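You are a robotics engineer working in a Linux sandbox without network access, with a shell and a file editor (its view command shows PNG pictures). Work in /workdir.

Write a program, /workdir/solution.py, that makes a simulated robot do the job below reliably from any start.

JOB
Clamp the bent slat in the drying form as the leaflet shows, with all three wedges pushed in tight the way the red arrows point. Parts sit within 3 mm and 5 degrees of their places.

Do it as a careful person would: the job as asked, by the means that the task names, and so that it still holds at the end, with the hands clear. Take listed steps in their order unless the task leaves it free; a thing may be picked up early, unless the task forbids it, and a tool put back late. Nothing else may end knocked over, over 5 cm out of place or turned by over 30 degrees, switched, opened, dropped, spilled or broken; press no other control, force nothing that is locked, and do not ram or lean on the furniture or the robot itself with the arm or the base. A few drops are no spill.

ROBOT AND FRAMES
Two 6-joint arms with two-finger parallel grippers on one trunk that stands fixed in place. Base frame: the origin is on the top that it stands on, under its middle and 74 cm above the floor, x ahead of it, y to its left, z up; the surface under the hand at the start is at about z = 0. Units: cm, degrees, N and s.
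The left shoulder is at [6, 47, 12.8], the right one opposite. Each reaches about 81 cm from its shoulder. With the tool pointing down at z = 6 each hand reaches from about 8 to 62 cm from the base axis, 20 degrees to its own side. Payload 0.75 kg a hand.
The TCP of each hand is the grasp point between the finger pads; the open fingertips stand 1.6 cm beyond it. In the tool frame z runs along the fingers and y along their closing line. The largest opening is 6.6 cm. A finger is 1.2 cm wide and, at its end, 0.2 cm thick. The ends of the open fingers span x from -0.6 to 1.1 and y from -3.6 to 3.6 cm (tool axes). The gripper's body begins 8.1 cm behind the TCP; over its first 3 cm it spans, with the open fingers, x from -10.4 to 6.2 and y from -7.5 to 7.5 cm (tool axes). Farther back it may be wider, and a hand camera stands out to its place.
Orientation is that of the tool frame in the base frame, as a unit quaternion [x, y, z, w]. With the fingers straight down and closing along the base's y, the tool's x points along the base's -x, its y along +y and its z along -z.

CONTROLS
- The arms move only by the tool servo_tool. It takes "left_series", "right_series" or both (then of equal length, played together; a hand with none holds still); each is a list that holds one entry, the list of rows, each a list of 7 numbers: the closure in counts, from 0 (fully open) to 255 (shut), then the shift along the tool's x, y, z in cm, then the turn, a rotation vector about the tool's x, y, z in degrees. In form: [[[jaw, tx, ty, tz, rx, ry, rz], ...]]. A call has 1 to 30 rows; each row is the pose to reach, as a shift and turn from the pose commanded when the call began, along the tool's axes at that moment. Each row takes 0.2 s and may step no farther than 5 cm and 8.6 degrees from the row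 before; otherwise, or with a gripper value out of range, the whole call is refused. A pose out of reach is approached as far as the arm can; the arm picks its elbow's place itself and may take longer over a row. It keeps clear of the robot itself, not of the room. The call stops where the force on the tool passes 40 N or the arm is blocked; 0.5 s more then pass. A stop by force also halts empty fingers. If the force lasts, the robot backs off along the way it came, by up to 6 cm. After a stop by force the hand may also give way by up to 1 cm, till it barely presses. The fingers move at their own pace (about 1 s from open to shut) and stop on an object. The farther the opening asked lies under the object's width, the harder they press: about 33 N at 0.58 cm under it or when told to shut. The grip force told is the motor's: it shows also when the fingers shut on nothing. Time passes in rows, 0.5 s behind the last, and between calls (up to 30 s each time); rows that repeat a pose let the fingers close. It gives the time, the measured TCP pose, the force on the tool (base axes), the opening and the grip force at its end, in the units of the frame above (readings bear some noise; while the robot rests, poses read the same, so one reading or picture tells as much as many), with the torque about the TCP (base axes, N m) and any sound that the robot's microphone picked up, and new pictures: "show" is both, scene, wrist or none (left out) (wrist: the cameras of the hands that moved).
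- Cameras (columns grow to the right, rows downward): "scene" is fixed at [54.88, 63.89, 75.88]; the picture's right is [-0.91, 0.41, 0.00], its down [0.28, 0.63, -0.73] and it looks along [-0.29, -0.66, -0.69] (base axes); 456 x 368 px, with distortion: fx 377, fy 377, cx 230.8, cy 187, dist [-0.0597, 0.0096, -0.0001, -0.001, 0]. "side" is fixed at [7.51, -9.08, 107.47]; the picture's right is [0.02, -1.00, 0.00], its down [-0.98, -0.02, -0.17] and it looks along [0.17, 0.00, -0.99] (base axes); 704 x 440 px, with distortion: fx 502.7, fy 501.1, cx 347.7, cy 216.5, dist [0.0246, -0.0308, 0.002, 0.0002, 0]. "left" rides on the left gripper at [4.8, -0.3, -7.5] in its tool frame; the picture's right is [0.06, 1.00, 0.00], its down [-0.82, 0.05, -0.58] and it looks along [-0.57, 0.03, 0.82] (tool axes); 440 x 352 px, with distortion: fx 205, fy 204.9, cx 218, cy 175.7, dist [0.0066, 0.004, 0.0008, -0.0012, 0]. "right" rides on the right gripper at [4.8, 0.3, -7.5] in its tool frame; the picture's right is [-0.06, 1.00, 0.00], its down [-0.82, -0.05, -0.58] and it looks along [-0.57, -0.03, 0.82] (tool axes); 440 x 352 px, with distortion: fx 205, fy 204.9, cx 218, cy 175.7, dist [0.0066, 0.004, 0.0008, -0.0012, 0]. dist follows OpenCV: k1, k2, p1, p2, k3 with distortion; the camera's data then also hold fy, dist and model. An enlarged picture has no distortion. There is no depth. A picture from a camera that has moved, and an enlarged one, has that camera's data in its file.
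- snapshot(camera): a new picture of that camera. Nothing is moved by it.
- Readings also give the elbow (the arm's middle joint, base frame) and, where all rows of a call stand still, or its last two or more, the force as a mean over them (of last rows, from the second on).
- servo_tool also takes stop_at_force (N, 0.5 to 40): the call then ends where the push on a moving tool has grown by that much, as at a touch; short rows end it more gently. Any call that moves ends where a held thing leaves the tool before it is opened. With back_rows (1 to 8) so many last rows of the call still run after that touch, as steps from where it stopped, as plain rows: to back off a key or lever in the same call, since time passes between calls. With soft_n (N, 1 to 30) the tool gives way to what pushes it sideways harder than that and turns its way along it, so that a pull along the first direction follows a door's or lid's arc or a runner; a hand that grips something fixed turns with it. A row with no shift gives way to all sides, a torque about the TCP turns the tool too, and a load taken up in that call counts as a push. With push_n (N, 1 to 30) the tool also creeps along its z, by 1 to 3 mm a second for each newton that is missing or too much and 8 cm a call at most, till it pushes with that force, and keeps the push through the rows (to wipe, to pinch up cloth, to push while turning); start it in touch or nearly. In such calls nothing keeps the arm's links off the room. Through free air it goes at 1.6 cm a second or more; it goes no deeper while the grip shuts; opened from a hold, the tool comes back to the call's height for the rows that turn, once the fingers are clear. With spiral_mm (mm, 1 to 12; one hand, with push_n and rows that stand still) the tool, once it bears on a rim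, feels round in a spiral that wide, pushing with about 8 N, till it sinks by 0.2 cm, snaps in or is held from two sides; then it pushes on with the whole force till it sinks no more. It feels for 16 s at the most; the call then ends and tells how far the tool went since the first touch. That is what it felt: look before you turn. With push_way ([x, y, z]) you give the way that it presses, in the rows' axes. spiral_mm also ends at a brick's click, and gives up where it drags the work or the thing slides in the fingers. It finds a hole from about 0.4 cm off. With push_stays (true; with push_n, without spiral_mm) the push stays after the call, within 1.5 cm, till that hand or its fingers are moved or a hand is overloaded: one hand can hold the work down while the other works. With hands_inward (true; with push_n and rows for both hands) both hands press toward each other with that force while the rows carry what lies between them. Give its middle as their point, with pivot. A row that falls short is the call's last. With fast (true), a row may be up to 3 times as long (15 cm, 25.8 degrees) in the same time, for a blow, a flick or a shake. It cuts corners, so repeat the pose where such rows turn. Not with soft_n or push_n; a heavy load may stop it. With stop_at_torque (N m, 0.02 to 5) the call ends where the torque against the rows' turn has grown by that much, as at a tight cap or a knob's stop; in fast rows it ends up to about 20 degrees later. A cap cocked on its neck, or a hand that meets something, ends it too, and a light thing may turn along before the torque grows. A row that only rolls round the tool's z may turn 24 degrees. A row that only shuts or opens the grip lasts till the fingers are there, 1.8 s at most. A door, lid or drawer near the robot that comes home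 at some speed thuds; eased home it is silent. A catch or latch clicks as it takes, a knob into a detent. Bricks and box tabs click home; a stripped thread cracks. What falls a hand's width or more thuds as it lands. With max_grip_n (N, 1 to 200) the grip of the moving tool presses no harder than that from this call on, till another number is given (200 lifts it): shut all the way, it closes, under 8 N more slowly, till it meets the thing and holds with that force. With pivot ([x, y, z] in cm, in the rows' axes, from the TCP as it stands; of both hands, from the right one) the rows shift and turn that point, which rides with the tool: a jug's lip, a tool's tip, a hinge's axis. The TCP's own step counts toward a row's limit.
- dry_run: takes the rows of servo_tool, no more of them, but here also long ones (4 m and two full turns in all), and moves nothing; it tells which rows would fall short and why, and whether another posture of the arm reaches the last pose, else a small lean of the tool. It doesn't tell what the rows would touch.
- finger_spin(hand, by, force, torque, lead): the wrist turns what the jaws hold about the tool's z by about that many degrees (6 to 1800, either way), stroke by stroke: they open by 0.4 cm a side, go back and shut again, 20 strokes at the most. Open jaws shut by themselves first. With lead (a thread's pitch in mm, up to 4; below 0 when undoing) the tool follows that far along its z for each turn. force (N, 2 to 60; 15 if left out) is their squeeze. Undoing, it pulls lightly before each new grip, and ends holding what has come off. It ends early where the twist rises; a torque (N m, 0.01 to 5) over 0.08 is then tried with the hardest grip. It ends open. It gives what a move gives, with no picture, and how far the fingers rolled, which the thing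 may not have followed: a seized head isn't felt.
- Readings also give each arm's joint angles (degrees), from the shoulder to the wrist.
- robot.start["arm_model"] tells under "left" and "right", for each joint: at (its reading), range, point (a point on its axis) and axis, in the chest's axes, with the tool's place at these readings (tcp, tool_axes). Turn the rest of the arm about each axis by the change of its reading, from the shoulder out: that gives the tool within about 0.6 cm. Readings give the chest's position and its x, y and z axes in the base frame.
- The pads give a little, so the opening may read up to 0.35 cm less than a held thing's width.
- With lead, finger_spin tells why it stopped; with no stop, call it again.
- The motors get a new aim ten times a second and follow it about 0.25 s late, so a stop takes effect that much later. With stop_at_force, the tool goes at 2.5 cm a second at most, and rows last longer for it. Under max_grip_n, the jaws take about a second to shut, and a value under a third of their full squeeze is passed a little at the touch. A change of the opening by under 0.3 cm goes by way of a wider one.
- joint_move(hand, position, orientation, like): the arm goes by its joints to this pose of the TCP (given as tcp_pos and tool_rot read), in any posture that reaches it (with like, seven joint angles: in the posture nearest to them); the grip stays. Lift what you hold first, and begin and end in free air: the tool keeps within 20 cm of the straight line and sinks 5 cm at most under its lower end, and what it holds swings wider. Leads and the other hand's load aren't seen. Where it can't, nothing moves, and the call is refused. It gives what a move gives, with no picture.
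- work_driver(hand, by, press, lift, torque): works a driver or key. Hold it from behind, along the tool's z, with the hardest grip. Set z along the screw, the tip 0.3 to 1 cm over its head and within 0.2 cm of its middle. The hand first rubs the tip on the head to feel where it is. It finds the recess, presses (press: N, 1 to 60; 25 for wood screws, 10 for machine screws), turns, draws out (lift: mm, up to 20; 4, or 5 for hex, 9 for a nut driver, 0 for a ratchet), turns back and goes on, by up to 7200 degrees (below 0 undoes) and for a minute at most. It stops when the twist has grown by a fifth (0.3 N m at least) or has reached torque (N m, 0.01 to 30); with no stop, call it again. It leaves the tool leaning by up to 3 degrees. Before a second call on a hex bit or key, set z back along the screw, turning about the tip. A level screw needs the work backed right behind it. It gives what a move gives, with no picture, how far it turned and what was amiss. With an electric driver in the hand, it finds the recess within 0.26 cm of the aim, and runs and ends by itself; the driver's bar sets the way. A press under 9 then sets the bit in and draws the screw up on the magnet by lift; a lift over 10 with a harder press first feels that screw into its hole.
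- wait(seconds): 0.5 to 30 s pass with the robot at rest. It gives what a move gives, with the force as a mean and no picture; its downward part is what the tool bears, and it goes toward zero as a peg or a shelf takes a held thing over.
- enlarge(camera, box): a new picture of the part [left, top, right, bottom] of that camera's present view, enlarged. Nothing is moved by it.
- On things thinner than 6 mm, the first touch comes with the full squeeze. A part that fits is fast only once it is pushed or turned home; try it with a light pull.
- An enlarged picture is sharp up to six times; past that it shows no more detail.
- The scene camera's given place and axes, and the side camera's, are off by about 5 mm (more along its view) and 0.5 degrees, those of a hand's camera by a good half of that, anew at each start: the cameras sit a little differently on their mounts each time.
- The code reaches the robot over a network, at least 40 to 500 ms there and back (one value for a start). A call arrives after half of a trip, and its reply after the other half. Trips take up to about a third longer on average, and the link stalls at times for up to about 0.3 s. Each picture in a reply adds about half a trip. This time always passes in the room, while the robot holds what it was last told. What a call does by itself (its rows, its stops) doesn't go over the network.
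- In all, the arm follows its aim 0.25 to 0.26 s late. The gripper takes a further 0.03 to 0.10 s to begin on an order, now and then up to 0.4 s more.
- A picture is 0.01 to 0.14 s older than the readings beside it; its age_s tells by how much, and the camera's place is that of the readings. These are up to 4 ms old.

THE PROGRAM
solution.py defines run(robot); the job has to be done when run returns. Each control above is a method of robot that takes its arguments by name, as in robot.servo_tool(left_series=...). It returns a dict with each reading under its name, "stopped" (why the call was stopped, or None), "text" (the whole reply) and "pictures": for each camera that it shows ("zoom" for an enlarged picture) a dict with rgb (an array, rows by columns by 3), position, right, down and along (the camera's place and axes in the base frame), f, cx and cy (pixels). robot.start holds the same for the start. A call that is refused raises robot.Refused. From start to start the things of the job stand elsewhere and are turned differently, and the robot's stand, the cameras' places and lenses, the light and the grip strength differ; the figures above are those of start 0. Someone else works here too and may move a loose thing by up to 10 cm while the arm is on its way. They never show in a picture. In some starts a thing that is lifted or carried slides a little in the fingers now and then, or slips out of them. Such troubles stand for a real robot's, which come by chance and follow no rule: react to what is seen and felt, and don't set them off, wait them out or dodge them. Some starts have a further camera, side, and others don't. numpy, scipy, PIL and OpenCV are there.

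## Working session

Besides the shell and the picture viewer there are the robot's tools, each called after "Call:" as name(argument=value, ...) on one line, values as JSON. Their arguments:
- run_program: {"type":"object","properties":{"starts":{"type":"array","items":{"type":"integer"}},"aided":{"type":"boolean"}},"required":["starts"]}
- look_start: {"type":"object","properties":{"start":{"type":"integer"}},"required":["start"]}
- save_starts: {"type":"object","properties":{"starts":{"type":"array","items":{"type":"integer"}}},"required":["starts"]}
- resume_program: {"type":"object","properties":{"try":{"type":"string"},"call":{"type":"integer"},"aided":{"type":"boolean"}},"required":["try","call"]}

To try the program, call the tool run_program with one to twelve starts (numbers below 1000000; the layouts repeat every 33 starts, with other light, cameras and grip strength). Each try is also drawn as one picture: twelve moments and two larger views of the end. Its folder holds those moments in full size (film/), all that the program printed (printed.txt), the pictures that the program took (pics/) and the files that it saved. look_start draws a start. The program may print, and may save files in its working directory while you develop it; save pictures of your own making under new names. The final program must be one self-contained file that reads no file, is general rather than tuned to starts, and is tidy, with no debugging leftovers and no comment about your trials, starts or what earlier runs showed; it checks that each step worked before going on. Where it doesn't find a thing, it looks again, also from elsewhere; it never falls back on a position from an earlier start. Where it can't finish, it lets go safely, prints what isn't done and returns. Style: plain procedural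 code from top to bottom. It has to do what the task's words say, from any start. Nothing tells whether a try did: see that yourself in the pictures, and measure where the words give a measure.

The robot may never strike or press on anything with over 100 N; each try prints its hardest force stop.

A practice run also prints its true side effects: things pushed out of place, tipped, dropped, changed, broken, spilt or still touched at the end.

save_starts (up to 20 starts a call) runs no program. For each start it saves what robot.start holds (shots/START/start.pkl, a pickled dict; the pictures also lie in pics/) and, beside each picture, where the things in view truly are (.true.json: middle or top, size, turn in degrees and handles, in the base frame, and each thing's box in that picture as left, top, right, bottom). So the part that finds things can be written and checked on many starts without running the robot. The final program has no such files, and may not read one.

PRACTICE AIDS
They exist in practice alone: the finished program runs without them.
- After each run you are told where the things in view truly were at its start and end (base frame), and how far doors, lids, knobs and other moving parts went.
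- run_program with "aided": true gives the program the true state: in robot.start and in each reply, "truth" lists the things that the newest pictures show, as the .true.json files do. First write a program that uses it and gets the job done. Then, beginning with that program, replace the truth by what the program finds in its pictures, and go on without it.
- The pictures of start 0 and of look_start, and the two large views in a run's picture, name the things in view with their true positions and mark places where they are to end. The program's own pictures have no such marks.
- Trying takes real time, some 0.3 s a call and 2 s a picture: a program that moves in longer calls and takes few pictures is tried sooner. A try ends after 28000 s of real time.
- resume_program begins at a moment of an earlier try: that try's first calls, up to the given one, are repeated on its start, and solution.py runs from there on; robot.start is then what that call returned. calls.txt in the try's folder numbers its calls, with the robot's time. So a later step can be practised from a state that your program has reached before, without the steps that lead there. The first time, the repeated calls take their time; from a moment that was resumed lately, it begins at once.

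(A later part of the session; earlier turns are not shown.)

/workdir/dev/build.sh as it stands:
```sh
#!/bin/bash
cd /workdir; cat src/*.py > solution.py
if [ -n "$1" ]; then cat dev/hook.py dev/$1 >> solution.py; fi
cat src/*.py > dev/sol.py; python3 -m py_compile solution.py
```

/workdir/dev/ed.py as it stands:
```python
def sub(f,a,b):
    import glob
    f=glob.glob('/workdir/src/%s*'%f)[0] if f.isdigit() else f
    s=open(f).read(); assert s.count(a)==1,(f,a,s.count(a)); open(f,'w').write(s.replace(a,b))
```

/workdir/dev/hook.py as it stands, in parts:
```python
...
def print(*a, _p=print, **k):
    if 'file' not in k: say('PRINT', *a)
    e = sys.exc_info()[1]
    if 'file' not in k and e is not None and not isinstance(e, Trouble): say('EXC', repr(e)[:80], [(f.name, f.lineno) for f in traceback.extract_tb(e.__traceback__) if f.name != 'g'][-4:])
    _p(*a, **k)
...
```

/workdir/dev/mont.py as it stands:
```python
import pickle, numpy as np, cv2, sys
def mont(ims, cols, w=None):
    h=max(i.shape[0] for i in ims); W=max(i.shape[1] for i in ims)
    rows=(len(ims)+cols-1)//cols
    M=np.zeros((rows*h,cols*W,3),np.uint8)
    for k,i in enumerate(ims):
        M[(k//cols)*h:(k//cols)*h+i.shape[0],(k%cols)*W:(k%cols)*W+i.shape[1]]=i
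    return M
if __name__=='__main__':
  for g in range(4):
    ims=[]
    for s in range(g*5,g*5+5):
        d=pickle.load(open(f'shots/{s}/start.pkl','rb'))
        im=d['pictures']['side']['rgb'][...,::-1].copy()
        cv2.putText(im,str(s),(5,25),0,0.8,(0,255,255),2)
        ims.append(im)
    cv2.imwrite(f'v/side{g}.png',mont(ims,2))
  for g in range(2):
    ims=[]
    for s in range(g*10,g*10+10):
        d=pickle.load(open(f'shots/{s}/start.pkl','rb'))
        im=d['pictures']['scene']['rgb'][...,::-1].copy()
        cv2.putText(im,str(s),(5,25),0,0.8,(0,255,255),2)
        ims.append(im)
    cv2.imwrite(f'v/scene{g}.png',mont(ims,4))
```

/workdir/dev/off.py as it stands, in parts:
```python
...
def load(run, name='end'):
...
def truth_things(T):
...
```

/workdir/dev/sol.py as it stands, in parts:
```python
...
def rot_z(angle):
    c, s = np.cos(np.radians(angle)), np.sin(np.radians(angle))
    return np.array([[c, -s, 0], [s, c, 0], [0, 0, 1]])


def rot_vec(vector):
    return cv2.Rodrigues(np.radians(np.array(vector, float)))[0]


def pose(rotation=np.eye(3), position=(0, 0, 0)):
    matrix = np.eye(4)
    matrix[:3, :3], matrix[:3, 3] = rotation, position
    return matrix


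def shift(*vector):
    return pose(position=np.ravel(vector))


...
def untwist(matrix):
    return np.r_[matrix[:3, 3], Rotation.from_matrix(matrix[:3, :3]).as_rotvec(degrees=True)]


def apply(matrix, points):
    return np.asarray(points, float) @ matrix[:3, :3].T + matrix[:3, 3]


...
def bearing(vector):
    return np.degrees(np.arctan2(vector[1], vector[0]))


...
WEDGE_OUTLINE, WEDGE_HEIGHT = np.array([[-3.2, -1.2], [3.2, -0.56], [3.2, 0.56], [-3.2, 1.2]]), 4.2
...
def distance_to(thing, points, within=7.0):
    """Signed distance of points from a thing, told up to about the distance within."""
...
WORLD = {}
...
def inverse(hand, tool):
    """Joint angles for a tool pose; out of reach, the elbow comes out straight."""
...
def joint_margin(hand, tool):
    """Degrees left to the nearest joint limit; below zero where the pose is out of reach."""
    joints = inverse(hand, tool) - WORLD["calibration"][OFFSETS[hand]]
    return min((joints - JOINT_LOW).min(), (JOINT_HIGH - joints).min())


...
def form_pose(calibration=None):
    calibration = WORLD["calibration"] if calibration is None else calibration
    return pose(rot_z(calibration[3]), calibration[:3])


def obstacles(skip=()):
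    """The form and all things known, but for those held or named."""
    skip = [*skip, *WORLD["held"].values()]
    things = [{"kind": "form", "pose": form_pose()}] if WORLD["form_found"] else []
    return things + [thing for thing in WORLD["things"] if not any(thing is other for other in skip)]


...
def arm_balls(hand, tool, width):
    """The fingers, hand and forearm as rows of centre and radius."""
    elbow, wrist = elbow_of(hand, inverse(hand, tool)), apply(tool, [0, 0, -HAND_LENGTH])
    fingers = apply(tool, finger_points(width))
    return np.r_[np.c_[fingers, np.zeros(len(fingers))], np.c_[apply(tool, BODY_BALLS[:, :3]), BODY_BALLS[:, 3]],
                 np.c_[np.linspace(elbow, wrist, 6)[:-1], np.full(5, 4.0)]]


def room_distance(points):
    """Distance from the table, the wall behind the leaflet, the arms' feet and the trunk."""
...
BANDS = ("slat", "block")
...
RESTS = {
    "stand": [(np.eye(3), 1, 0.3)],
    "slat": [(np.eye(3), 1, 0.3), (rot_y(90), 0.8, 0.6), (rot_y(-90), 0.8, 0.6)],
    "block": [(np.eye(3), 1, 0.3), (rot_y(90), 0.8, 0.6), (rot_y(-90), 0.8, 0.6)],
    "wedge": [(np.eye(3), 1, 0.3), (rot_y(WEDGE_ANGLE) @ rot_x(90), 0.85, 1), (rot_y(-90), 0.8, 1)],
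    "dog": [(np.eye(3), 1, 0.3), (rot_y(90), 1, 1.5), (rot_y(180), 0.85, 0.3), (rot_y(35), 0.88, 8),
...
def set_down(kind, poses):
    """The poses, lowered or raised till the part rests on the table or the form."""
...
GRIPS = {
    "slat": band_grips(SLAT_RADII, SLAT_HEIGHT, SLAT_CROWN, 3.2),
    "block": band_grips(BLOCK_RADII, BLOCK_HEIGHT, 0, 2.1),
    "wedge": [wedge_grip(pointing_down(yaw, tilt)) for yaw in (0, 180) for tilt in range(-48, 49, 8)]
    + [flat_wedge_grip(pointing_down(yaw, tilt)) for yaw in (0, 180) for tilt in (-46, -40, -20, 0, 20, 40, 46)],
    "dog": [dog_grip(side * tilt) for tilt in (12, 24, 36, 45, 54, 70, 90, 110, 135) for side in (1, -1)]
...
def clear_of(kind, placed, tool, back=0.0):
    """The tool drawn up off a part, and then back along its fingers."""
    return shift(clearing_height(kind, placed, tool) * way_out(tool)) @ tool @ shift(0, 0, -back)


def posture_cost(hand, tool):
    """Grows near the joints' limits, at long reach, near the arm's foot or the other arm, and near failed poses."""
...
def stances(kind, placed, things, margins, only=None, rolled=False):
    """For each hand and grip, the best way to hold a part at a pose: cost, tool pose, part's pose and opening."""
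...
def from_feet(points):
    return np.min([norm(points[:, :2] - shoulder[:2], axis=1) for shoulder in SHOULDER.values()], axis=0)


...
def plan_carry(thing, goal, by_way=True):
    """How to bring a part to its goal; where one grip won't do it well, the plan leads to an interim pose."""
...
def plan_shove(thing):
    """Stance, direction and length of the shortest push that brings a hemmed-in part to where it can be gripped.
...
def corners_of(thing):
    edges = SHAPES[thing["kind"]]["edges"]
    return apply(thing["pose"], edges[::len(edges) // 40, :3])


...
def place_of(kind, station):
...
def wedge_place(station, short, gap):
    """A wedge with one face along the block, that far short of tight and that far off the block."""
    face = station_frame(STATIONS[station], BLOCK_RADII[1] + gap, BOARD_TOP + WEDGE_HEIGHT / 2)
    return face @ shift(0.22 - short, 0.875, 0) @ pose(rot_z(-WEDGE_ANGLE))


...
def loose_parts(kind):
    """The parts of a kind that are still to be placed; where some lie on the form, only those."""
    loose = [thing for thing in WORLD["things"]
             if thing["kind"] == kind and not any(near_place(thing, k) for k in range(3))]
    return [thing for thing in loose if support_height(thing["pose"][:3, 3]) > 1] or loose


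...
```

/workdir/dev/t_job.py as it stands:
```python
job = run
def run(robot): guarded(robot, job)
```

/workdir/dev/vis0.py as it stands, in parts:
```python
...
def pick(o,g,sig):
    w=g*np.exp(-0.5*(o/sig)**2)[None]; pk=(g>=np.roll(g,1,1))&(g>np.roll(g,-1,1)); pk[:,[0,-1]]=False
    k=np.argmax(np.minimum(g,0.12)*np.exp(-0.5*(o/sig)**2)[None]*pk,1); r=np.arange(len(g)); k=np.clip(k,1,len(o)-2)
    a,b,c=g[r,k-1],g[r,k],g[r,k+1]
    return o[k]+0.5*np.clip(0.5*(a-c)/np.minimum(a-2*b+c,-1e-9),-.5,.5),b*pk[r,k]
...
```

```bash
cd /workdir && grep "search\|plan wedge" runs/044_start27/out.txt | cut -c1-220 | head -16; cat > /tmp/d3.py <<'EOF'
import sys; sys.path.insert(0,'/workdir/dev')
from off import *
d=pickle.load(open('/workdir/runs/044_start27/end.pkl','rb')); WORLD.update(d['W'])
for t in WORLD['things']: print(t['kind'], t['pose'][:3,3].round(1), round(bearing(t['pose'][:3,0])))
print('wall',WORLD['wall'])
th=loose_parts('wedge')[0]; things=obstacles([th])
for n,g in enumerate(GRIPS['wedge'][:26]):
    tool=th['pose']@g['pose']; high=clear_of('wedge',th['pose'],tool,4); b=arm_balls('right',tool,3.7); bh=arm_balls('right',high,3.7)
    print(n,'margin %.1f %.1f'%(joint_margin('right',tool),joint_margin('right',high)),'post %.1f'%posture_cost('right',tool),'room %.1f %.1f'%((room_distance(b[:,:3])-b[:,3])[b[:,3]>0].min(),(room_distance(bh[:,:3])-bh[:,3])[b[:,3]>0].min()),'leaf %.1f'%(distance_to(WORLD['things'][0],b[:,:3])-b[:,3]).min(), inverse('right',tool).round())
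EOF
python3 /tmp/d3.py; grep -h leaflet shots/27/pics/*.true.json 2>/dev/null | head -1
```

```text
  80.3   search stand [2, 6, 7, 8] ['[ 17.66 -27.7    1.36] yaw 169.0 tilt 0.1 t0.88'] cpu 2.4
  80.3   search slat [2, 6, 7, 8] ['[18.7  24.95  2.72] yaw -97.7 tilt 0.3 t0.81'] cpu 1.6
  80.3   search block [2, 6, 7, 8] ['[34.43 34.84  1.43] yaw 109.1 tilt 0.4 t0.73'] cpu 5.9
  80.3   search wedge [2, 6, 7, 8] ['[ 50.93 -31.31   1.93] yaw -5.8 tilt 0.3 t0.85', '[  6.07 -17.74   2.16] yaw -97.2 tilt 0.1 t0.78', '[ -1.73 -30.08   1.94] yaw -148.1 tilt 0.1 t0.54'] cpu 4.6
  80.3   search dog [2, 6, 7, 8] ['[ 36.47 -28.3    3.78] yaw 100.0 tilt 0.1 t0.76', '[ 33.43 -23.12   3.75] yaw 97.7 tilt 0.3 t0.69', '[  3.9  -26.46   1.24] yaw -12.3 tilt 87.9 t0.64'] cpu 6.6
 492.1   plan wedge [ 50.93 -31.31   1.93] cost inf None None True cpu 0.7
 492.1   plan wedge [  6.07 -17.74   2.16] cost 8.0 left 3 True cpu 0.7
 492.1   plan wedge [ -1.73 -30.08   1.94] cost 3.2 right 4 True cpu 1.1
 630.1   plan wedge [ 50.93 -31.31   1.93] cost inf None None True cpu 0.5
 630.1   plan wedge [  6.07 -17.74   2.16] cost inf None None True cpu 0.8
 630.1   plan wedge [ 50.93 -31.31   1.93] cost inf None None True cpu 0.6
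 630.1   plan wedge [  6.07 -17.74   2.16] cost 7.8 right 19 False cpu 6.3
 679.6   plan wedge [ 50.93 -31.31   1.93] cost inf None None True cpu 0.5
 679.6   plan wedge [ 36.   -36.     1.93] cost 1.8 right 6 True cpu 0.6
 802.3   plan wedge [ 50.93 -31.31   1.93] cost inf None None True cpu 0.9
 802.3   plan wedge [ 50.93 -31.31   1.93] cost inf None None True cpu 1.0
leaflet [40.2 -4.5 -0. ] -1
stand [ 17.7 -27.7   1.4] 169
slat [24.2 -1.6  5.2] 0
block [22.6 -1.6  4.2] 0
wedge [ 50.9 -31.3   1.9] -6
wedge [20.7 -1.4  4.7] 84
wedge [22.3  9.2  4.7] 66
dog [18.6 -1.3  4.4] 1
dog [20.4  9.9  4.3] 0
dog [ 20.3 -12.7   4.4] -1
wall 61.457330894037945
0 margin 7.7 11.0 post 0.8 room 4.8 9.4 leaf 0.1 [ 32.  14. 125. -91.  28. 119.]
1 margin 5.2 11.3 post 1.1 room 6.2 11.2 leaf -0.7 [ 30.  13. 121. -64.  25.  91.]
2 margin 8.7 16.7 post 0.6 room 7.5 10.5 leaf -1.6 [ 28.  14. 115. -38.  29.  64.]
3 margin 16.2 25.0 post 0.0 room 6.4 8.1 leaf -2.3 [ 26.  16. 109. -21.  36.  47.]
4 margin 25.5 34.6 post 0.0 room 4.6 5.7 leaf -2.3 [ 24.  19. 102. -11.  45.  36.]
5 margin 35.6 44.9 post 0.0 room 2.8 3.4 leaf -2.3 [22. 23. 95. -5. 55. 30.]
6 margin 40.5 44.4 post 0.0 room 1.2 1.2 leaf -2.3 [20. 27. 87. -0. 66. 26.]
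7 margin 35.4 36.5 post 0.0 room -0.2 -0.7 leaf -2.1 [19. 32. 79.  3. 76. 23.]
8 margin 29.6 25.0 post 0.4 room -1.4 -2.5 leaf -2.0 [17. 38. 70.  6. 87. 22.]
9 margin 23.1 12.5 post 0.9 room -2.4 -4.0 leaf -1.9 [16. 44. 60.  9. 98. 21.]
10 margin 13.7 -9.0 post 1.7 room -3.4 -5.5 leaf -1.8 [ 15.  52.  49.  11. 109.  22.]
11 margin -19.7 -19.7 post inf room -7.3 -9.8 leaf -1.3 [ 14.  73.  11.  17. 132.  27.]
12 margin -19.7 -19.7 post inf room -9.4 -12.3 leaf -0.4 [ 13.  75.  11.  21. 138.  29.]
13 margin -19.7 -19.8 post inf room -8.9 -11.8 leaf -1.3 [  13.   75.   11.   21.  138. -151.]
14 margin -6.9 -19.7 post inf room -6.7 -9.2 leaf -1.7 [  14.   67.   24.   15.  127. -155.]
15 margin 10.2 -1.7 post 1.9 room -2.7 -4.8 leaf -1.9 [  15.   50.   52.   11.  108. -158.]
16 margin 9.9 11.2 post 1.2 room -0.1 -1.7 leaf -2.0 [  16.   43.   63.    9.   97. -159.]
17 margin 10.6 11.3 post 0.7 room 2.8 1.7 leaf -2.2 [  17.   36.   72.    6.   86. -158.]
18 margin 12.1 12.5 post 0.2 room 4.9 4.4 leaf -2.3 [  19.   31.   81.    3.   75. -156.]
19 margin 14.8 14.8 post 0.0 room 6.3 6.3 leaf -2.3 [  20.   26.   89.   -0.   65. -154.]
20 margin 19.0 18.5 post 0.0 room 7.7 8.2 leaf -2.3 [  22.   22.   97.   -5.   55. -149.]
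21 margin 24.7 24.3 post 0.0 room 9.1 10.2 leaf -2.3 [  24.   18.  104.  -12.   45. -143.]
22 margin 15.5 24.3 post 0.0 room 7.7 12.3 leaf -1.6 [  26.   15.  110.  -22.   35. -132.]
23 margin 8.1 16.1 post 0.7 room 5.8 11.1 leaf -0.7 [  28.   14.  117.  -40.   28. -114.]
24 margin 5.0 11.0 post 1.1 room 3.8 8.8 leaf -0.0 [ 31.  13. 122. -66.  25. -86.]
25 margin 8.1 11.1 post 0.7 room 1.8 6.4 leaf 0.5 [ 33.  14. 126. -94.  28. -58.]
```

Call:
look_start(start=27)

```text
time_s: 0.0
left_tcp_pos: [30.06, 46.98, 31.32]
left_tool_rot: [0.003, 1.0, 0.001, -0.006]
left_contact_force: [0.5, 0.8, -0.3]
left_ft_torque: [-0.01, 0.04, -0.04]
left_grip_width: 6.57
left_grasp_force: 0.1
left_joint angles: [0.1, -19.8, 0.0, 93.8, -0.2, 106.7, -0.3]
left_elbow: [1.31, 46.84, 42.96]
right_tcp_pos: [34.88, -41.51, 31.81]
right_tool_rot: [0.0, 1.0, -0.001, -0.007]
right_contact_force: [0.6, -0.3, -0.5]
right_ft_torque: [0.06, 0.02, -0.02]
right_grip_width: 6.61
right_grasp_force: 0.1
right_joint angles: [10.8, -9.6, 0.0, 83.3, 0.0, 107.1, 10.7]
right_elbow: [6.89, -46.76, 43.4]
chest position: [-0.0, -0.01, 12.79]
chest axes: [[1.0, -0.0002, 0.0], [0.0002, 1.0, 0.0], [0.0, 0.0, 1.0]]
pictures: runs/045_start27/pics/000_scene.png, runs/045_start27/pics/000_right.png, runs/045_start27/pics/000_left.png, runs/045_start27/pics/000_side.png
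```

```bash
cd /workdir && cat > /tmp/e5.py <<'EOF'
import sys
sys.path.insert(0,'dev')
from ed import sub
sub('50','''def pair_up(picks, puts):''','''def ways_to_pick(thing, things):
    """The stances for picking a part up. Beside something tall the hand may lean away and tip a wedge as it shuts."""
    kind, placed = thing["kind"], thing["pose"]
    picks = stances(kind, placed, things, (1.6, 0.7))
    if kind == "wedge" and abs(placed[2, 2]) > 0.97 and all(pick[0] > 3 for pick in picks.values()):
        pivot = shift(placed[:3, 3] + [0, 0, WEDGE_HEIGHT / 2 - 0.5])
        for roll in (20, -20, 30, -30):
            tipped = pivot @ pose(rot_vec(roll * placed[:3, 0])) @ inv(pivot) @ placed
            for key, (cost, *stance) in stances(kind, tipped, things, (1.6,)).items():
                if cost + abs(roll) / 7 < picks.get(key, [np.inf])[0]:
                    picks[key] = (cost + abs(roll) / 7, *stance)
    return picks


def pair_up(picks, puts):''')
sub('50','''    picks, puts = stances(kind, thing["pose"], things, (1.6, 0.7)), stances(kind, goal, things, (0.7,))
''','''    picks, puts = ways_to_pick(thing, things), stances(kind, goal, things, (0.7,))
''')
EOF
python3 /tmp/e5.py; dev/build.sh t_job.py; cat > /tmp/d4.py <<'EOF'
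import sys; sys.path.insert(0,'/workdir/dev')
from off import *
d=pickle.load(open('/workdir/runs/044_start27/end.pkl','rb')); WORLD.update(d['W'])
th=loose_parts('wedge')[0]; things=obstacles([th])
print({k:round(float(v[0]),1) for k,v in ways_to_pick(th,things).items()})
p=plan_carry(th,form_pose() @ wedge_place(2, 1.7, 0.19)); print(p['cost'],p['hand'],p['grip'],p['final'],untwist(inv(th['pose'])@p['from']))
EOF
python3 /tmp/d4.py
cat > dev/holes.py <<'EOF'
import sys,time; sys.path.insert(0,'/workdir/dev')
from off import *
import glob,re
# parts moved by up to 10 cm from true start places, in any rest: which have neither grip nor shove?
d=pickle.load(open('/workdir/runs/039_start5/end.pkl','rb'))
def truth(n):
    T={}
    for f in glob.glob(f'/workdir/shots/{n}/pics/*.true.json'):
        for t in json.load(open(f))['things']: T[(t['name'],tuple(t['centre']))]=t
    return truth_things(list(T.values()))
r=np.random.default_rng(int(sys.argv[1])); t0=time.time(); cnt={}
while time.time()-t0<float(sys.argv[2]):
    n=r.integers(20); T=truth(n)
    if sum(t['kind'] in('leaflet','stand') for t in T)<2: continue
    WORLD.update(d['W']); WORLD['shunned']=[]; WORLD['held']={}
    s=[t for t in T if t['kind']=='stand'][0]['pose'][:3,3]; c=np.zeros(28); c[:2]=s[0],s[1]+23.5; WORLD['calibration']=c
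    WORLD['things']=T; WORLD['wall']=apply([t for t in T if t['kind']=='leaflet'][0]['pose'],[21.3,0,0])[0]
    kind=r.choice(['wedge','wedge','dog','dog','slat','block']); th=r.choice([t for t in T if t['kind']==kind]); th['loose']=0.3
    if kind!='slat':
        for t in T:
            if t['kind']=='slat' or t['kind']=='block' and kind!='block': t['pose']=form_pose()@place_of(t['kind'],None)
        if kind=='wedge':
            for k,t in enumerate(t for t in T if t['kind']=='dog'): t['pose']=form_pose()@place_of('dog',k)
    lying=r.random()<0.4 and kind not in BANDS
    axes=RESTS[kind][1][0] if lying else np.eye(3)
    a=r.uniform(0,360); P=pose(rot_z(r.uniform(0,360) if kind not in BANDS else bearing(th['pose'][:3,0])+r.normal()*15)@axes,th['pose'][:3,3]+rot_z(a)[:,0]*r.uniform(3,10))
    th['pose']=set_down(kind,P[None])[0]; pts=corners_of(th)
    if th['pose'][2,3]>4 or min(distance_to(o,pts+[0,0,.05]).min() for o in obstacles([th]))<0.3 or room_distance(pts+[0,0,1]).min()<0.3: continue
    key=kind+('L' if lying else ''); c=cnt.setdefault(key,[0,0,0]); c[0]+=1
    if ways_to_pick(th,obstacles([th])): continue
    try: plan_shove(th); c[1]+=1
    except Trouble:
        c[2]+=1; near=min(obstacles([th]),key=lambda o:distance_to(o,pts,20).min())
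        print(n,key,th['pose'][:2,3].round(),'yaw %.0f'%bearing(th['pose'][:3,2 if key=='dogL' else 0]),near['kind'],'%.1f'%distance_to(near,pts,20).min(),'wall %.0f'%(WORLD['wall']-pts[:,0].max()),'foot %.0f'%from_feet(pts).min(),flush=True)
print(cnt)
EOF
(python3 dev/holes.py 1 300 > /tmp/h1.txt 2>&1 &); python3 dev/holes.py 2 300 > /tmp/h2.txt 2>&1; sleep 8; cat /tmp/h1.txt /tmp/h2.txt | sort -k2,2
```

```text
{('right', 4): 5.2, ('right', 5): 5.0, ('right', 6): 4.7, ('right', 3): 7.4}
6.448376546206917 right 6 True [ 0.    0.55  0.1  20.    0.   -0.  ]
{'dogL': [61, 1, 1], 'wedge': [116, 0, 1], 'slat': [81, 0, 0], 'dog': [96, 0, 0], 'wedgeL': [74, 4, 5], 'block': [85, 0, 0]}
{'wedge': [86, 0, 0], 'wedgeL': [60, 1, 2], 'slat': [57, 0, 0], 'block': [96, 0, 0], 'dog': [104, 0, 0], 'dogL': [54, 5, 4]}
0 dogL [47. -7.] yaw 110 form 0.0 wall 24 foot 55
1 dogL [ 51. -23.] yaw -109 leaflet -2.0 wall 21 foot 47
18 dogL [ 51. -33.] yaw -20 wedge 0.0 wall 18 foot 44
18 dogL [ 53. -33.] yaw 52 wedge 1.0 wall 16 foot 45
7 dogL [47. -9.] yaw 65 leaflet -4.0 wall 25 foot 53
14 wedge [  5. -33.] yaw 163 stand 12.0 wall 58 foot 12
17 wedgeL [ 64. -35.] yaw -95 leaflet 14.0 wall 5 foot 57
17 wedgeL [ 65. -30.] yaw -78 leaflet 8.0 wall 4 foot 59
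17 wedgeL [ 66. -30.] yaw -104 leaflet 8.0 wall 3 foot 59
18 wedgeL [ 55. -26.] yaw -173 leaflet 0.0 wall 14 foot 50
18 wedgeL [ 57. -28.] yaw 155 leaflet 1.0 wall 11 foot 51
5 wedgeL [ 60. -20.] yaw 124 leaflet 3.0 wall 9 foot 58
5 wedgeL [ 63. -19.] yaw 156 leaflet 2.0 wall 6 foot 60
```

```bash
cd /workdir && cat dev/build.sh && ls && wc -l src/*.py && cat dev/o.sh
```

```text
#!/bin/bash
cd /workdir; cat src/*.py > solution.py
if [ -n "$1" ]; then cat dev/hook.py dev/$1 >> solution.py; fi
cat src/*.py > dev/sol.py; python3 -m py_compile solution.py
__pycache__
dev
pics
runs
shots
solution.py
solution_final_a.py
src
src_ctx7a
src_ctx8a
src_ctx9a
start0
v
   287 src/10_geometry.py
   366 src/20_arm.py
   261 src/30_views.py
   361 src/40_finding.py
   307 src/50_planning.py
   344 src/60_handling.py
   284 src/90_run.py
  2210 total
#!/bin/bash
# o.sh run [from-time] : shows a run's log
d=$(ls -d /workdir/runs/$1* | tail -1); awk -v t=${2:-0} -v u=${3:-99999} '$1>=t && $1<=u' $d/out.txt | cut -c1-${W:-200}
```

```bash
cd /workdir && diff -r src_ctx9a src; cat t_job.py 2>/dev/null || cat dev/t_job.py
```

```text
diff -r src_ctx9a/50_planning.py src/50_planning.py
123a124,137
> def ways_to_pick(thing, things):
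>     """The stances for picking a part up. Beside something tall the hand may lean away and tip a wedge as it shuts."""
>     kind, placed = thing["kind"], thing["pose"]
>     picks = stances(kind, placed, things, (1.6, 0.7))
>     if kind == "wedge" and abs(placed[2, 2]) > 0.97 and all(pick[0] > 3 for pick in picks.values()):
>         pivot = shift(placed[:3, 3] + [0, 0, WEDGE_HEIGHT / 2 - 0.5])
>         for roll in (20, -20, 30, -30):
>             tipped = pivot @ pose(rot_vec(roll * placed[:3, 0])) @ inv(pivot) @ placed
>             for key, (cost, *stance) in stances(kind, tipped, things, (1.6,)).items():
>                 if cost + abs(roll) / 7 < picks.get(key, [np.inf])[0]:
>                     picks[key] = (cost + abs(roll) / 7, *stance)
>     return picks
> 
> 
202c216
<     picks, puts = stances(kind, thing["pose"], things, (1.6, 0.7)), stances(kind, goal, things, (0.7,))
---
>     picks, puts = ways_to_pick(thing, things), stances(kind, goal, things, (0.7,))
job = run
def run(robot): guarded(robot, job)
```

```bash
cd /workdir && dev/build.sh t_job.py && cat src/50_planning.py
```

```text
# ---------------------------------------------------------------- choosing grips and postures
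# A grip is the tool's pose in the part's frame, with the part's width between the fingers.

def make_grip(axes, tip, width, cost=0.0):
    return {"pose": pose(axes, np.array(tip) - axes @ FINGERTIP), "width": width, "cost": cost}


def dog_grip(tilt):
    """Grips that have the camera look along the dog cost more, since they show little of it and hide the hole."""
    axes = pointing_down(0, tilt)
    tip = axes[:, 2] * 0.6 + [0, 0, 1.7 if abs(tilt) < 60 else 0.9]
    return make_grip(axes, tip, 2 * DOG_RADIUS, 4 * np.exp(-((tilt - 25) / 22) ** 2))


def wedge_grip(axes):
    """Across the thickness near the thick end; from far over the thin end, in the middle, so that it can't swing."""
    if axes[0, 2] < -0.6:
        return make_grip(axes, (-0.2, 0, 0.25), 1.8)
    return make_grip(axes, (-1.7, 0, WEDGE_HEIGHT / 2 - 0.95), 2.12)


def flat_wedge_grip(axes):
    """Across the height of a wedge that lies on its side."""
    axes = rot_x(-90) @ axes
    return make_grip(axes, axes[:, 2] * 0.25 - [1.5, 0, 0], WEDGE_HEIGHT)


def band_grips(radii, height, crown, depth):
    """Grips across the thickness of a band that stands, and across the height of one that lies."""
    grips = [make_grip(pointing_down(yaw, tilt), (0, 0, height / 2 - depth), np.ptp(radii))
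             for yaw in (90, 270) for tilt in range(-35, 36, 7)]
    for side, yaw, tilt, angle in itertools.product((1, -1), (90, 270), (-18, 0, 18), (0, 7, -7, 14, -14)):
        lower = crown * (angle / ARC_HALF_ANGLE) ** 2
        tip = (-side * (np.ptp(radii) / 2 - 0.2), 0, -lower / 2)
        grip = make_grip(rot_y(90 * side) @ pointing_down(yaw, tilt), tip, height - lower + 0.2, abs(angle) / 2)
        grips.append({**grip, "pose": along_arc(angle, np.mean(radii)) @ grip["pose"]})
    return grips


GRIPS = {
    "slat": band_grips(SLAT_RADII, SLAT_HEIGHT, SLAT_CROWN, 3.2),
    "block": band_grips(BLOCK_RADII, BLOCK_HEIGHT, 0, 2.1),
    "wedge": [wedge_grip(pointing_down(yaw, tilt)) for yaw in (0, 180) for tilt in range(-48, 49, 8)]
    + [flat_wedge_grip(pointing_down(yaw, tilt)) for yaw in (0, 180) for tilt in (-46, -40, -20, 0, 20, 40, 46)],
    "dog": [dog_grip(side * tilt) for tilt in (12, 24, 36, 45, 54, 70, 90, 110, 135) for side in (1, -1)]
    + [dog_grip(0), dog_grip(180)],
}
RAISING_ROLL = {"slat": 61, "block": 52}
BENCH_HALF_WIDTH = 51
SYMMETRIES = {"slat": [np.eye(4)], "block": [np.eye(4)], "wedge": [np.eye(4), pose(rot_x(180))],
              "dog": [pose(rot_z(angle)) for angle in range(0, 360, 15)]}


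def above(tool, height, back=0.0):
    return shift(0, 0, height) @ tool @ shift(0, 0, -back)


def way_out(tool):
    """The most upward direction in which the fingers slide off a part: straight up but for a hand rolled a little."""
    across = tool[:3, 1] * (0.15 < abs(tool[2, 1]) < 0.76)
    return unit([0, 0, 1] - across[2] * across)


def clearing_height(kind, placed, tool):
    """How far the tool must rise for its fingertips to clear the part that they grip."""
    top = (apply(placed, SHAPES[kind]["edges"][:, :3]) @ way_out(tool)).max()
    return min(top - apply(tool, FINGERTIP) @ way_out(tool) + 1.0, 5.5)


def clear_of(kind, placed, tool, back=0.0):
    """The tool drawn up off a part, and then back along its fingers."""
    return shift(clearing_height(kind, placed, tool) * way_out(tool)) @ tool @ shift(0, 0, -back)


def posture_cost(hand, tool):
    """Grows near the joints' limits, at long reach, near the arm's foot or the other arm, and near failed poses."""
    margin = joint_margin(hand, tool)
    foot = norm(apply(tool, HAND_CORE) - SHOULDER[hand] + [0, 0, 9.7], axis=1).min() - 15
    if margin < 2 or foot < -0.3:
        return np.inf
    reach = norm(apply(tool, [0, 0, -HAND_LENGTH]) - SHOULDER[hand])
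    crowding = max(0, 28 - norm(tool[:2, 3] - parking_pose(OTHER[hand])[:2, 3]))
    failed = sum(side == hand and norm(untwist(inv(other) @ tool) / [9, 9, 9, 25, 25, 25]) < 1
                 for side, other in WORLD["shunned"])
    return (0.12 * max(0, 14 - margin) + (max(0, reach - 49) / 6.5) ** 2 + 4 * max(0, 1.6 - foot) ** 2 + 0.5 * crowding
            + 9 * failed)


def room_cost(hand, tool, width, things, handled=()):
    """Grows as the fingers come near other things, or the rest of the arm near anything."""
    balls = arm_balls(hand, tool, width)
    fingers = balls_clearance(balls[balls[:, 3] == 0], things)
    body = balls_clearance(balls[balls[:, 3] > 0], [*things, *handled])
    return np.inf if fingers < 0.03 or body < 0.7 else 5 * max(0, 0.6 - fingers) + 1.2 * max(0, 2.5 - body)


def stances(kind, placed, things, margins, only=None, rolled=False):
    """For each hand and grip, the best way to hold a part at a pose: cost, tool pose, part's pose and opening."""
    best, part = {}, {"kind": kind, "pose": placed}
    for hand, (number, grip) in itertools.product(SHOULDER, enumerate(GRIPS[kind])):
        if only is not None and (hand, number) not in only:
            continue
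        options = []
        for twin in (placed @ symmetry for symmetry in SYMMETRIES[kind]):
            tool = twin @ grip["pose"]
            if rolled or abs(tool[2, 1]) < (0.15 if kind == "dog" else 0.74) and tool[2, 2] < -0.55:
                cost = posture_cost(hand, tool) + 7 * (1 + tool[2, 2]) + grip["cost"] / 2
                if cost < np.inf:
                    high = clear_of(kind, placed, tool, 4)
                    options.append((cost + 0.5 * posture_cost(hand, high), tool, twin, high))
        for cost, tool, twin, high in sorted(options, key=lambda option: option[0]):
            if cost >= best.get((hand, number), [np.inf])[0]:
                break
            for extra, margin in enumerate(margins):
                width = min(grip["width"] + margin, FULL_OPENING)
                total = cost + 1.5 * extra + room_cost(hand, tool, width, things, [part])
                if total < best.get((hand, number), [np.inf])[0] and room_cost(hand, high, width, things) < np.inf:
                    best[hand, number] = (total, tool, twin, width)
    return best


def ways_to_pick(thing, things):
    """The stances for picking a part up. Beside something tall the hand may lean away and tip a wedge as it shuts."""
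    kind, placed = thing["kind"], thing["pose"]
    picks = stances(kind, placed, things, (1.6, 0.7))
    if kind == "wedge" and abs(placed[2, 2]) > 0.97 and all(pick[0] > 3 for pick in picks.values()):
        pivot = shift(placed[:3, 3] + [0, 0, WEDGE_HEIGHT / 2 - 0.5])
        for roll in (20, -20, 30, -30):
            tipped = pivot @ pose(rot_vec(roll * placed[:3, 0])) @ inv(pivot) @ placed
            for key, (cost, *stance) in stances(kind, tipped, things, (1.6,)).items():
                if cost + abs(roll) / 7 < picks.get(key, [np.inf])[0]:
                    picks[key] = (cost + abs(roll) / 7, *stance)
    return picks


def pair_up(picks, puts):
    """The cheapest hand and grip that serve both to pick a part up and to put it down."""
    plans = [{"cost": picks[key][0] + puts[key][0], "hand": key[0], "grip": key[1], "from": picks[key][2],
              "opening": picks[key][3], "to": puts[key][2]} for key in picks if key in puts]
    return min(plans, key=lambda plan: plan["cost"], default={"cost": np.inf})


def from_feet(points):
    return np.min([norm(points[:, :2] - shoulder[:2], axis=1) for shoulder in SHOULDER.values()], axis=0)


def open_room(thing, points):
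    """How far points are from all other things, the arms' feet, the trunk and the ends of the bench."""
    bounds = [from_feet(points) - 11, norm(points[:, :2], axis=1) - 10,
              BENCH_HALF_WIDTH - abs(points[:, 1] - form_pose()[1, 3])]
    return np.min([distance_to(other, points, 20) for other in obstacles([thing])] + bounds, axis=0)


def free_spots(thing, count):
    """The most open places on the table to set a part down on, within easy reach of an arm."""
    spots = np.array([[x, y, 3.0] for x in range(12, 50, 3) for y in range(-48, 49, 3)])
    room = open_room(thing, spots)
    merit = np.where(room > 4.5, np.minimum(room, 19 if thing["kind"] in BANDS else 10), -np.inf)
    merit -= 0.04 * norm(spots - thing["pose"][:3, 3], axis=1) + 0.1 * abs(from_feet(spots) - 33)
    chosen = []
    while len(chosen) < count and merit.max() > -np.inf:
        chosen.append(spots[merit.argmax()])
        merit[norm(spots - chosen[-1], axis=1) < 13] = -np.inf
    return chosen


def open_poses(thing, axes, spots, yaws):
    """A part set down on each spot and turned each way, where that leaves room round it; gives pose and room."""
    for spot, yaw in itertools.product(spots, yaws):
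        placed = set_down(thing["kind"], pose(rot_z(yaw) @ axes, spot)[None])[0]
        room = open_room(thing, corners_of({**thing, "pose": placed})).min()
        if room > 1.5:
            yield placed, room


def interim_poses(thing):
    """Stable poses in which a part may be set down to be gripped anew, each with the room that it has."""
    kind, upright = thing["kind"], thing["pose"][2, 2] > 0.97
    fallen = {"dog": [rot_y(90)], "wedge": [axes for axes, _, _ in RESTS["wedge"]]}
    rests = [np.eye(3)] if upright or kind in BANDS else fallen[kind]
    spots, yaws = free_spots(thing, 4), range(0, 360, 360 if kind == "dog" and upright else 45)
    return [entry for axes in rests for entry in open_poses(thing, axes, spots, yaws)]


def stood_up(kind, placed):
    """The upright pose that a band leaning past its tipping point falls into."""
    return set_down(kind, pose(rot_z(bearing(placed[:3, 1]) - 90), placed[:3, 3])[None])[0]


def plan_raising(thing, picks, things):
    """How to take a band that lies on its side to an open place, rolled so far that it tips upright when let go."""
    kind, plans = thing["kind"], [{"cost": np.inf}]
    lean = rot_y(-np.sign(thing["pose"][2, 0]) * (90 - RAISING_ROLL[kind]))
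    for leaning, room in open_poses(thing, lean, free_spots(thing, 5), range(0, 360, 20)):
        plan = pair_up(picks, stances(kind, above(leaning, 1.5), things, (0,), picks, True))
        plans.append({**plan, "cost": plan["cost"] + max(0, 5 - room), "to": leaning, "final": False})
    return min(plans, key=lambda plan: plan["cost"])


def one_regrip_before(interims, puts):
    """For each hand and grip, the best stance at an interim pose from which a new grip leads on to one of the puts."""
    best = {}
    for holds, room in interims:
        onward = pair_up(holds, puts)["cost"] + 6 + max(0, 4 - room)
        for key, (cost, *stance) in holds.items():
            if cost + onward < best.get(key, [np.inf])[0]:
                best[key] = (cost + onward, *stance)
    return best


def plan_carry(thing, goal, by_way=True):
    """How to bring a part to its goal; where one grip won't do it well, the plan leads to an interim pose."""
    kind, things = thing["kind"], obstacles([thing])
    picks, puts = ways_to_pick(thing, things), stances(kind, goal, things, (0.7,))
    if not puts:
        raise Trouble(f"no hand has room to put the {kind} in its place")
    if kind in BANDS and abs(thing["pose"][2, 2]) < 0.7 and by_way:
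        return plan_raising(thing, picks, things)
    plan = {**pair_up(picks, puts), "final": True}
    if plan["cost"] > 14 and by_way and picks:
        interims = [(stances(kind, interim, things, (1.6,)), room) for interim, room in interim_poses(thing)]
        for _ in range(3):
            puts = one_regrip_before(interims, puts)
            plan = min(plan, {**pair_up(picks, puts), "final": False}, key=lambda option: option["cost"])
    return plan


def plan_push(thing, spot, direction, length, hands):
    """Hand and tool pose with the shut fingertips leading at a spot, to push along a level direction."""
    things, options = obstacles([thing]), []
    sides = ((180, 16), (0, 25), (90, 29), (270, 29))
    for hand, (yaw, lead), more, lean in itertools.product(hands, sides, (0, 8), (0, -15, 15, -30, 30)):
        axes = rot_z(bearing(direction)) @ rot_x(lean) @ rot_y(-lead - more) @ pointing_down(yaw)
        front = {180: [0.86, 0, 0], 0: [-0.12, 0, 0], 90: [0.37, -0.15, 0], 270: [0.37, 0.15, 0]}[yaw]
        tool = pose(axes, spot - axes @ (np.array(front) + [0, 0, FINGERTIP[2]]))
        stroke = [shift(direction * reach) @ tool for reach in np.linspace(-0.6, length, 2 + int(abs(length) / 4))]
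        ends = (stroke[0], stroke[-1], above(stroke[0], 5))
        cost = sum(posture_cost(hand, end) for end in ends) / 2 + 7 * (1 + tool[2, 2])
        options.append((cost + 0.004 * abs(way_state(hand, tool)[3] - way_state(hand, tool_pose(hand))[3])
                        + 1.5 * (hand != hands[0]), hand, tool, stroke))
    best = (np.inf, None, None)
    for cost, hand, tool, stroke in sorted(options, key=lambda option: option[0]):
        if cost < best[0]:
            cost += max(room_cost(hand, end, 0, things, [thing]) for end in stroke)
            best = min(best, (cost, hand, tool), key=lambda option: option[0])
    if best[0] == np.inf:
        raise Trouble(f"no hand has room to push the {thing['kind']}")
    return best[1:]


def plan_shove(thing):
    """Stance, direction and length of the shortest push that brings a hemmed-in part to where it can be gripped.

    A band is pushed across its length only, as the fingertips would glance off its curve.
    """
    things, placed, plans = obstacles([thing]), thing["pose"], []
    level = placed[:3, np.argmin(abs(placed[2, :3]))]
    for direction in (rot_z(bearing(level) + angle)[:, 0] for angle in range(0, 360, 90)):
        if thing["kind"] in BANDS and abs(direction @ placed[:3, 1]) > 0.7:
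            continue
        for length in range(2, 19, 2):
            corners = corners_of(thing) + length * direction + [0, 0, 0.4]
            if min(distance_to(other, corners).min() for other in things) < -0.2:
                break
            holds = stances(thing["kind"], shift((length - 1.5) * direction) @ placed, things, (1.6,))
            if sum(hold[0] < 9 for hold in holds.values()) > 2:
                plans.append((length, direction))
                break
    for length, direction in sorted(plans, key=lambda plan: plan[0]):
        behind = placed[:3, 3] - 20 * direction
        spot = behind + direction * first_hit(thing, behind, direction[None])[0]
        try:
            return plan_push(thing, spot, direction, length, nearest_hands(spot)), direction, length
        except Trouble:
            continue
    raise Trouble(f"there is no way to grip the {thing['kind']} and bring it to its place")


def plan_look(points, distance, hands, unlike, skip, facing):
    """Hand and tool pose whose camera shows points from a distance, from another side than the poses unlike.

    With facing, a bearing, it looks that way at a slant.
    """
    options, things, spot = [], obstacles(), (points.min(0) + points.max(0)) / 2
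    yaws = range(0, 360, 20) if facing is None else facing + np.array([-7, 0, 7])
    tilts = (-20, 0, 18) if facing is None else (-24, -14, -4)
    for hand, yaw, tilt in itertools.product(hands, yaws, tilts):
        axes, view = pointing_down(yaw, tilt), WORLD["first_views"][hand]
        eye = spot - axes @ [-0.31, 0, 0.95] * distance
        tool = pose(axes, eye - axes @ CAMERA)
        cost = posture_cost(hand, tool) + 0.02 * abs(tilt - 8) + 2 * (hand != hands[0])
        if cost < np.inf:
            pixels = project(view, apply(inv(view["camera"]) @ view["tool"] @ inv(tool), points))
            cost += 10 * np.mean(sample(255 - view["mask"], pixels) < 255)
            cost += 0.004 * abs(way_state(hand, tool)[3] - way_state(hand, tool_pose(hand))[3])
            cost += sum(max(0, 5 - norm(untwist(inv(other) @ tool)[3:]) / 20) for other in unlike)
            options.append((cost, hand, tool, eye))
    best = (np.inf, None, None)
    for cost, hand, tool, eye in sorted(options, key=lambda option: option[0]):
        if cost < best[0] and balls_clearance(arm_balls(hand, tool, FULL_OPENING), things) > 2.5:
            hits = np.min([first_hit(thing, eye, points - eye) for thing in obstacles(skip)], axis=0)
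            best = min(best, (cost + 6 * np.mean(hits < 1 - 0.6 / distance), hand, tool), key=lambda option: option[0])
    if best[0] == np.inf:
        raise Trouble("no camera can be brought to look there")
    return best[1:]
```

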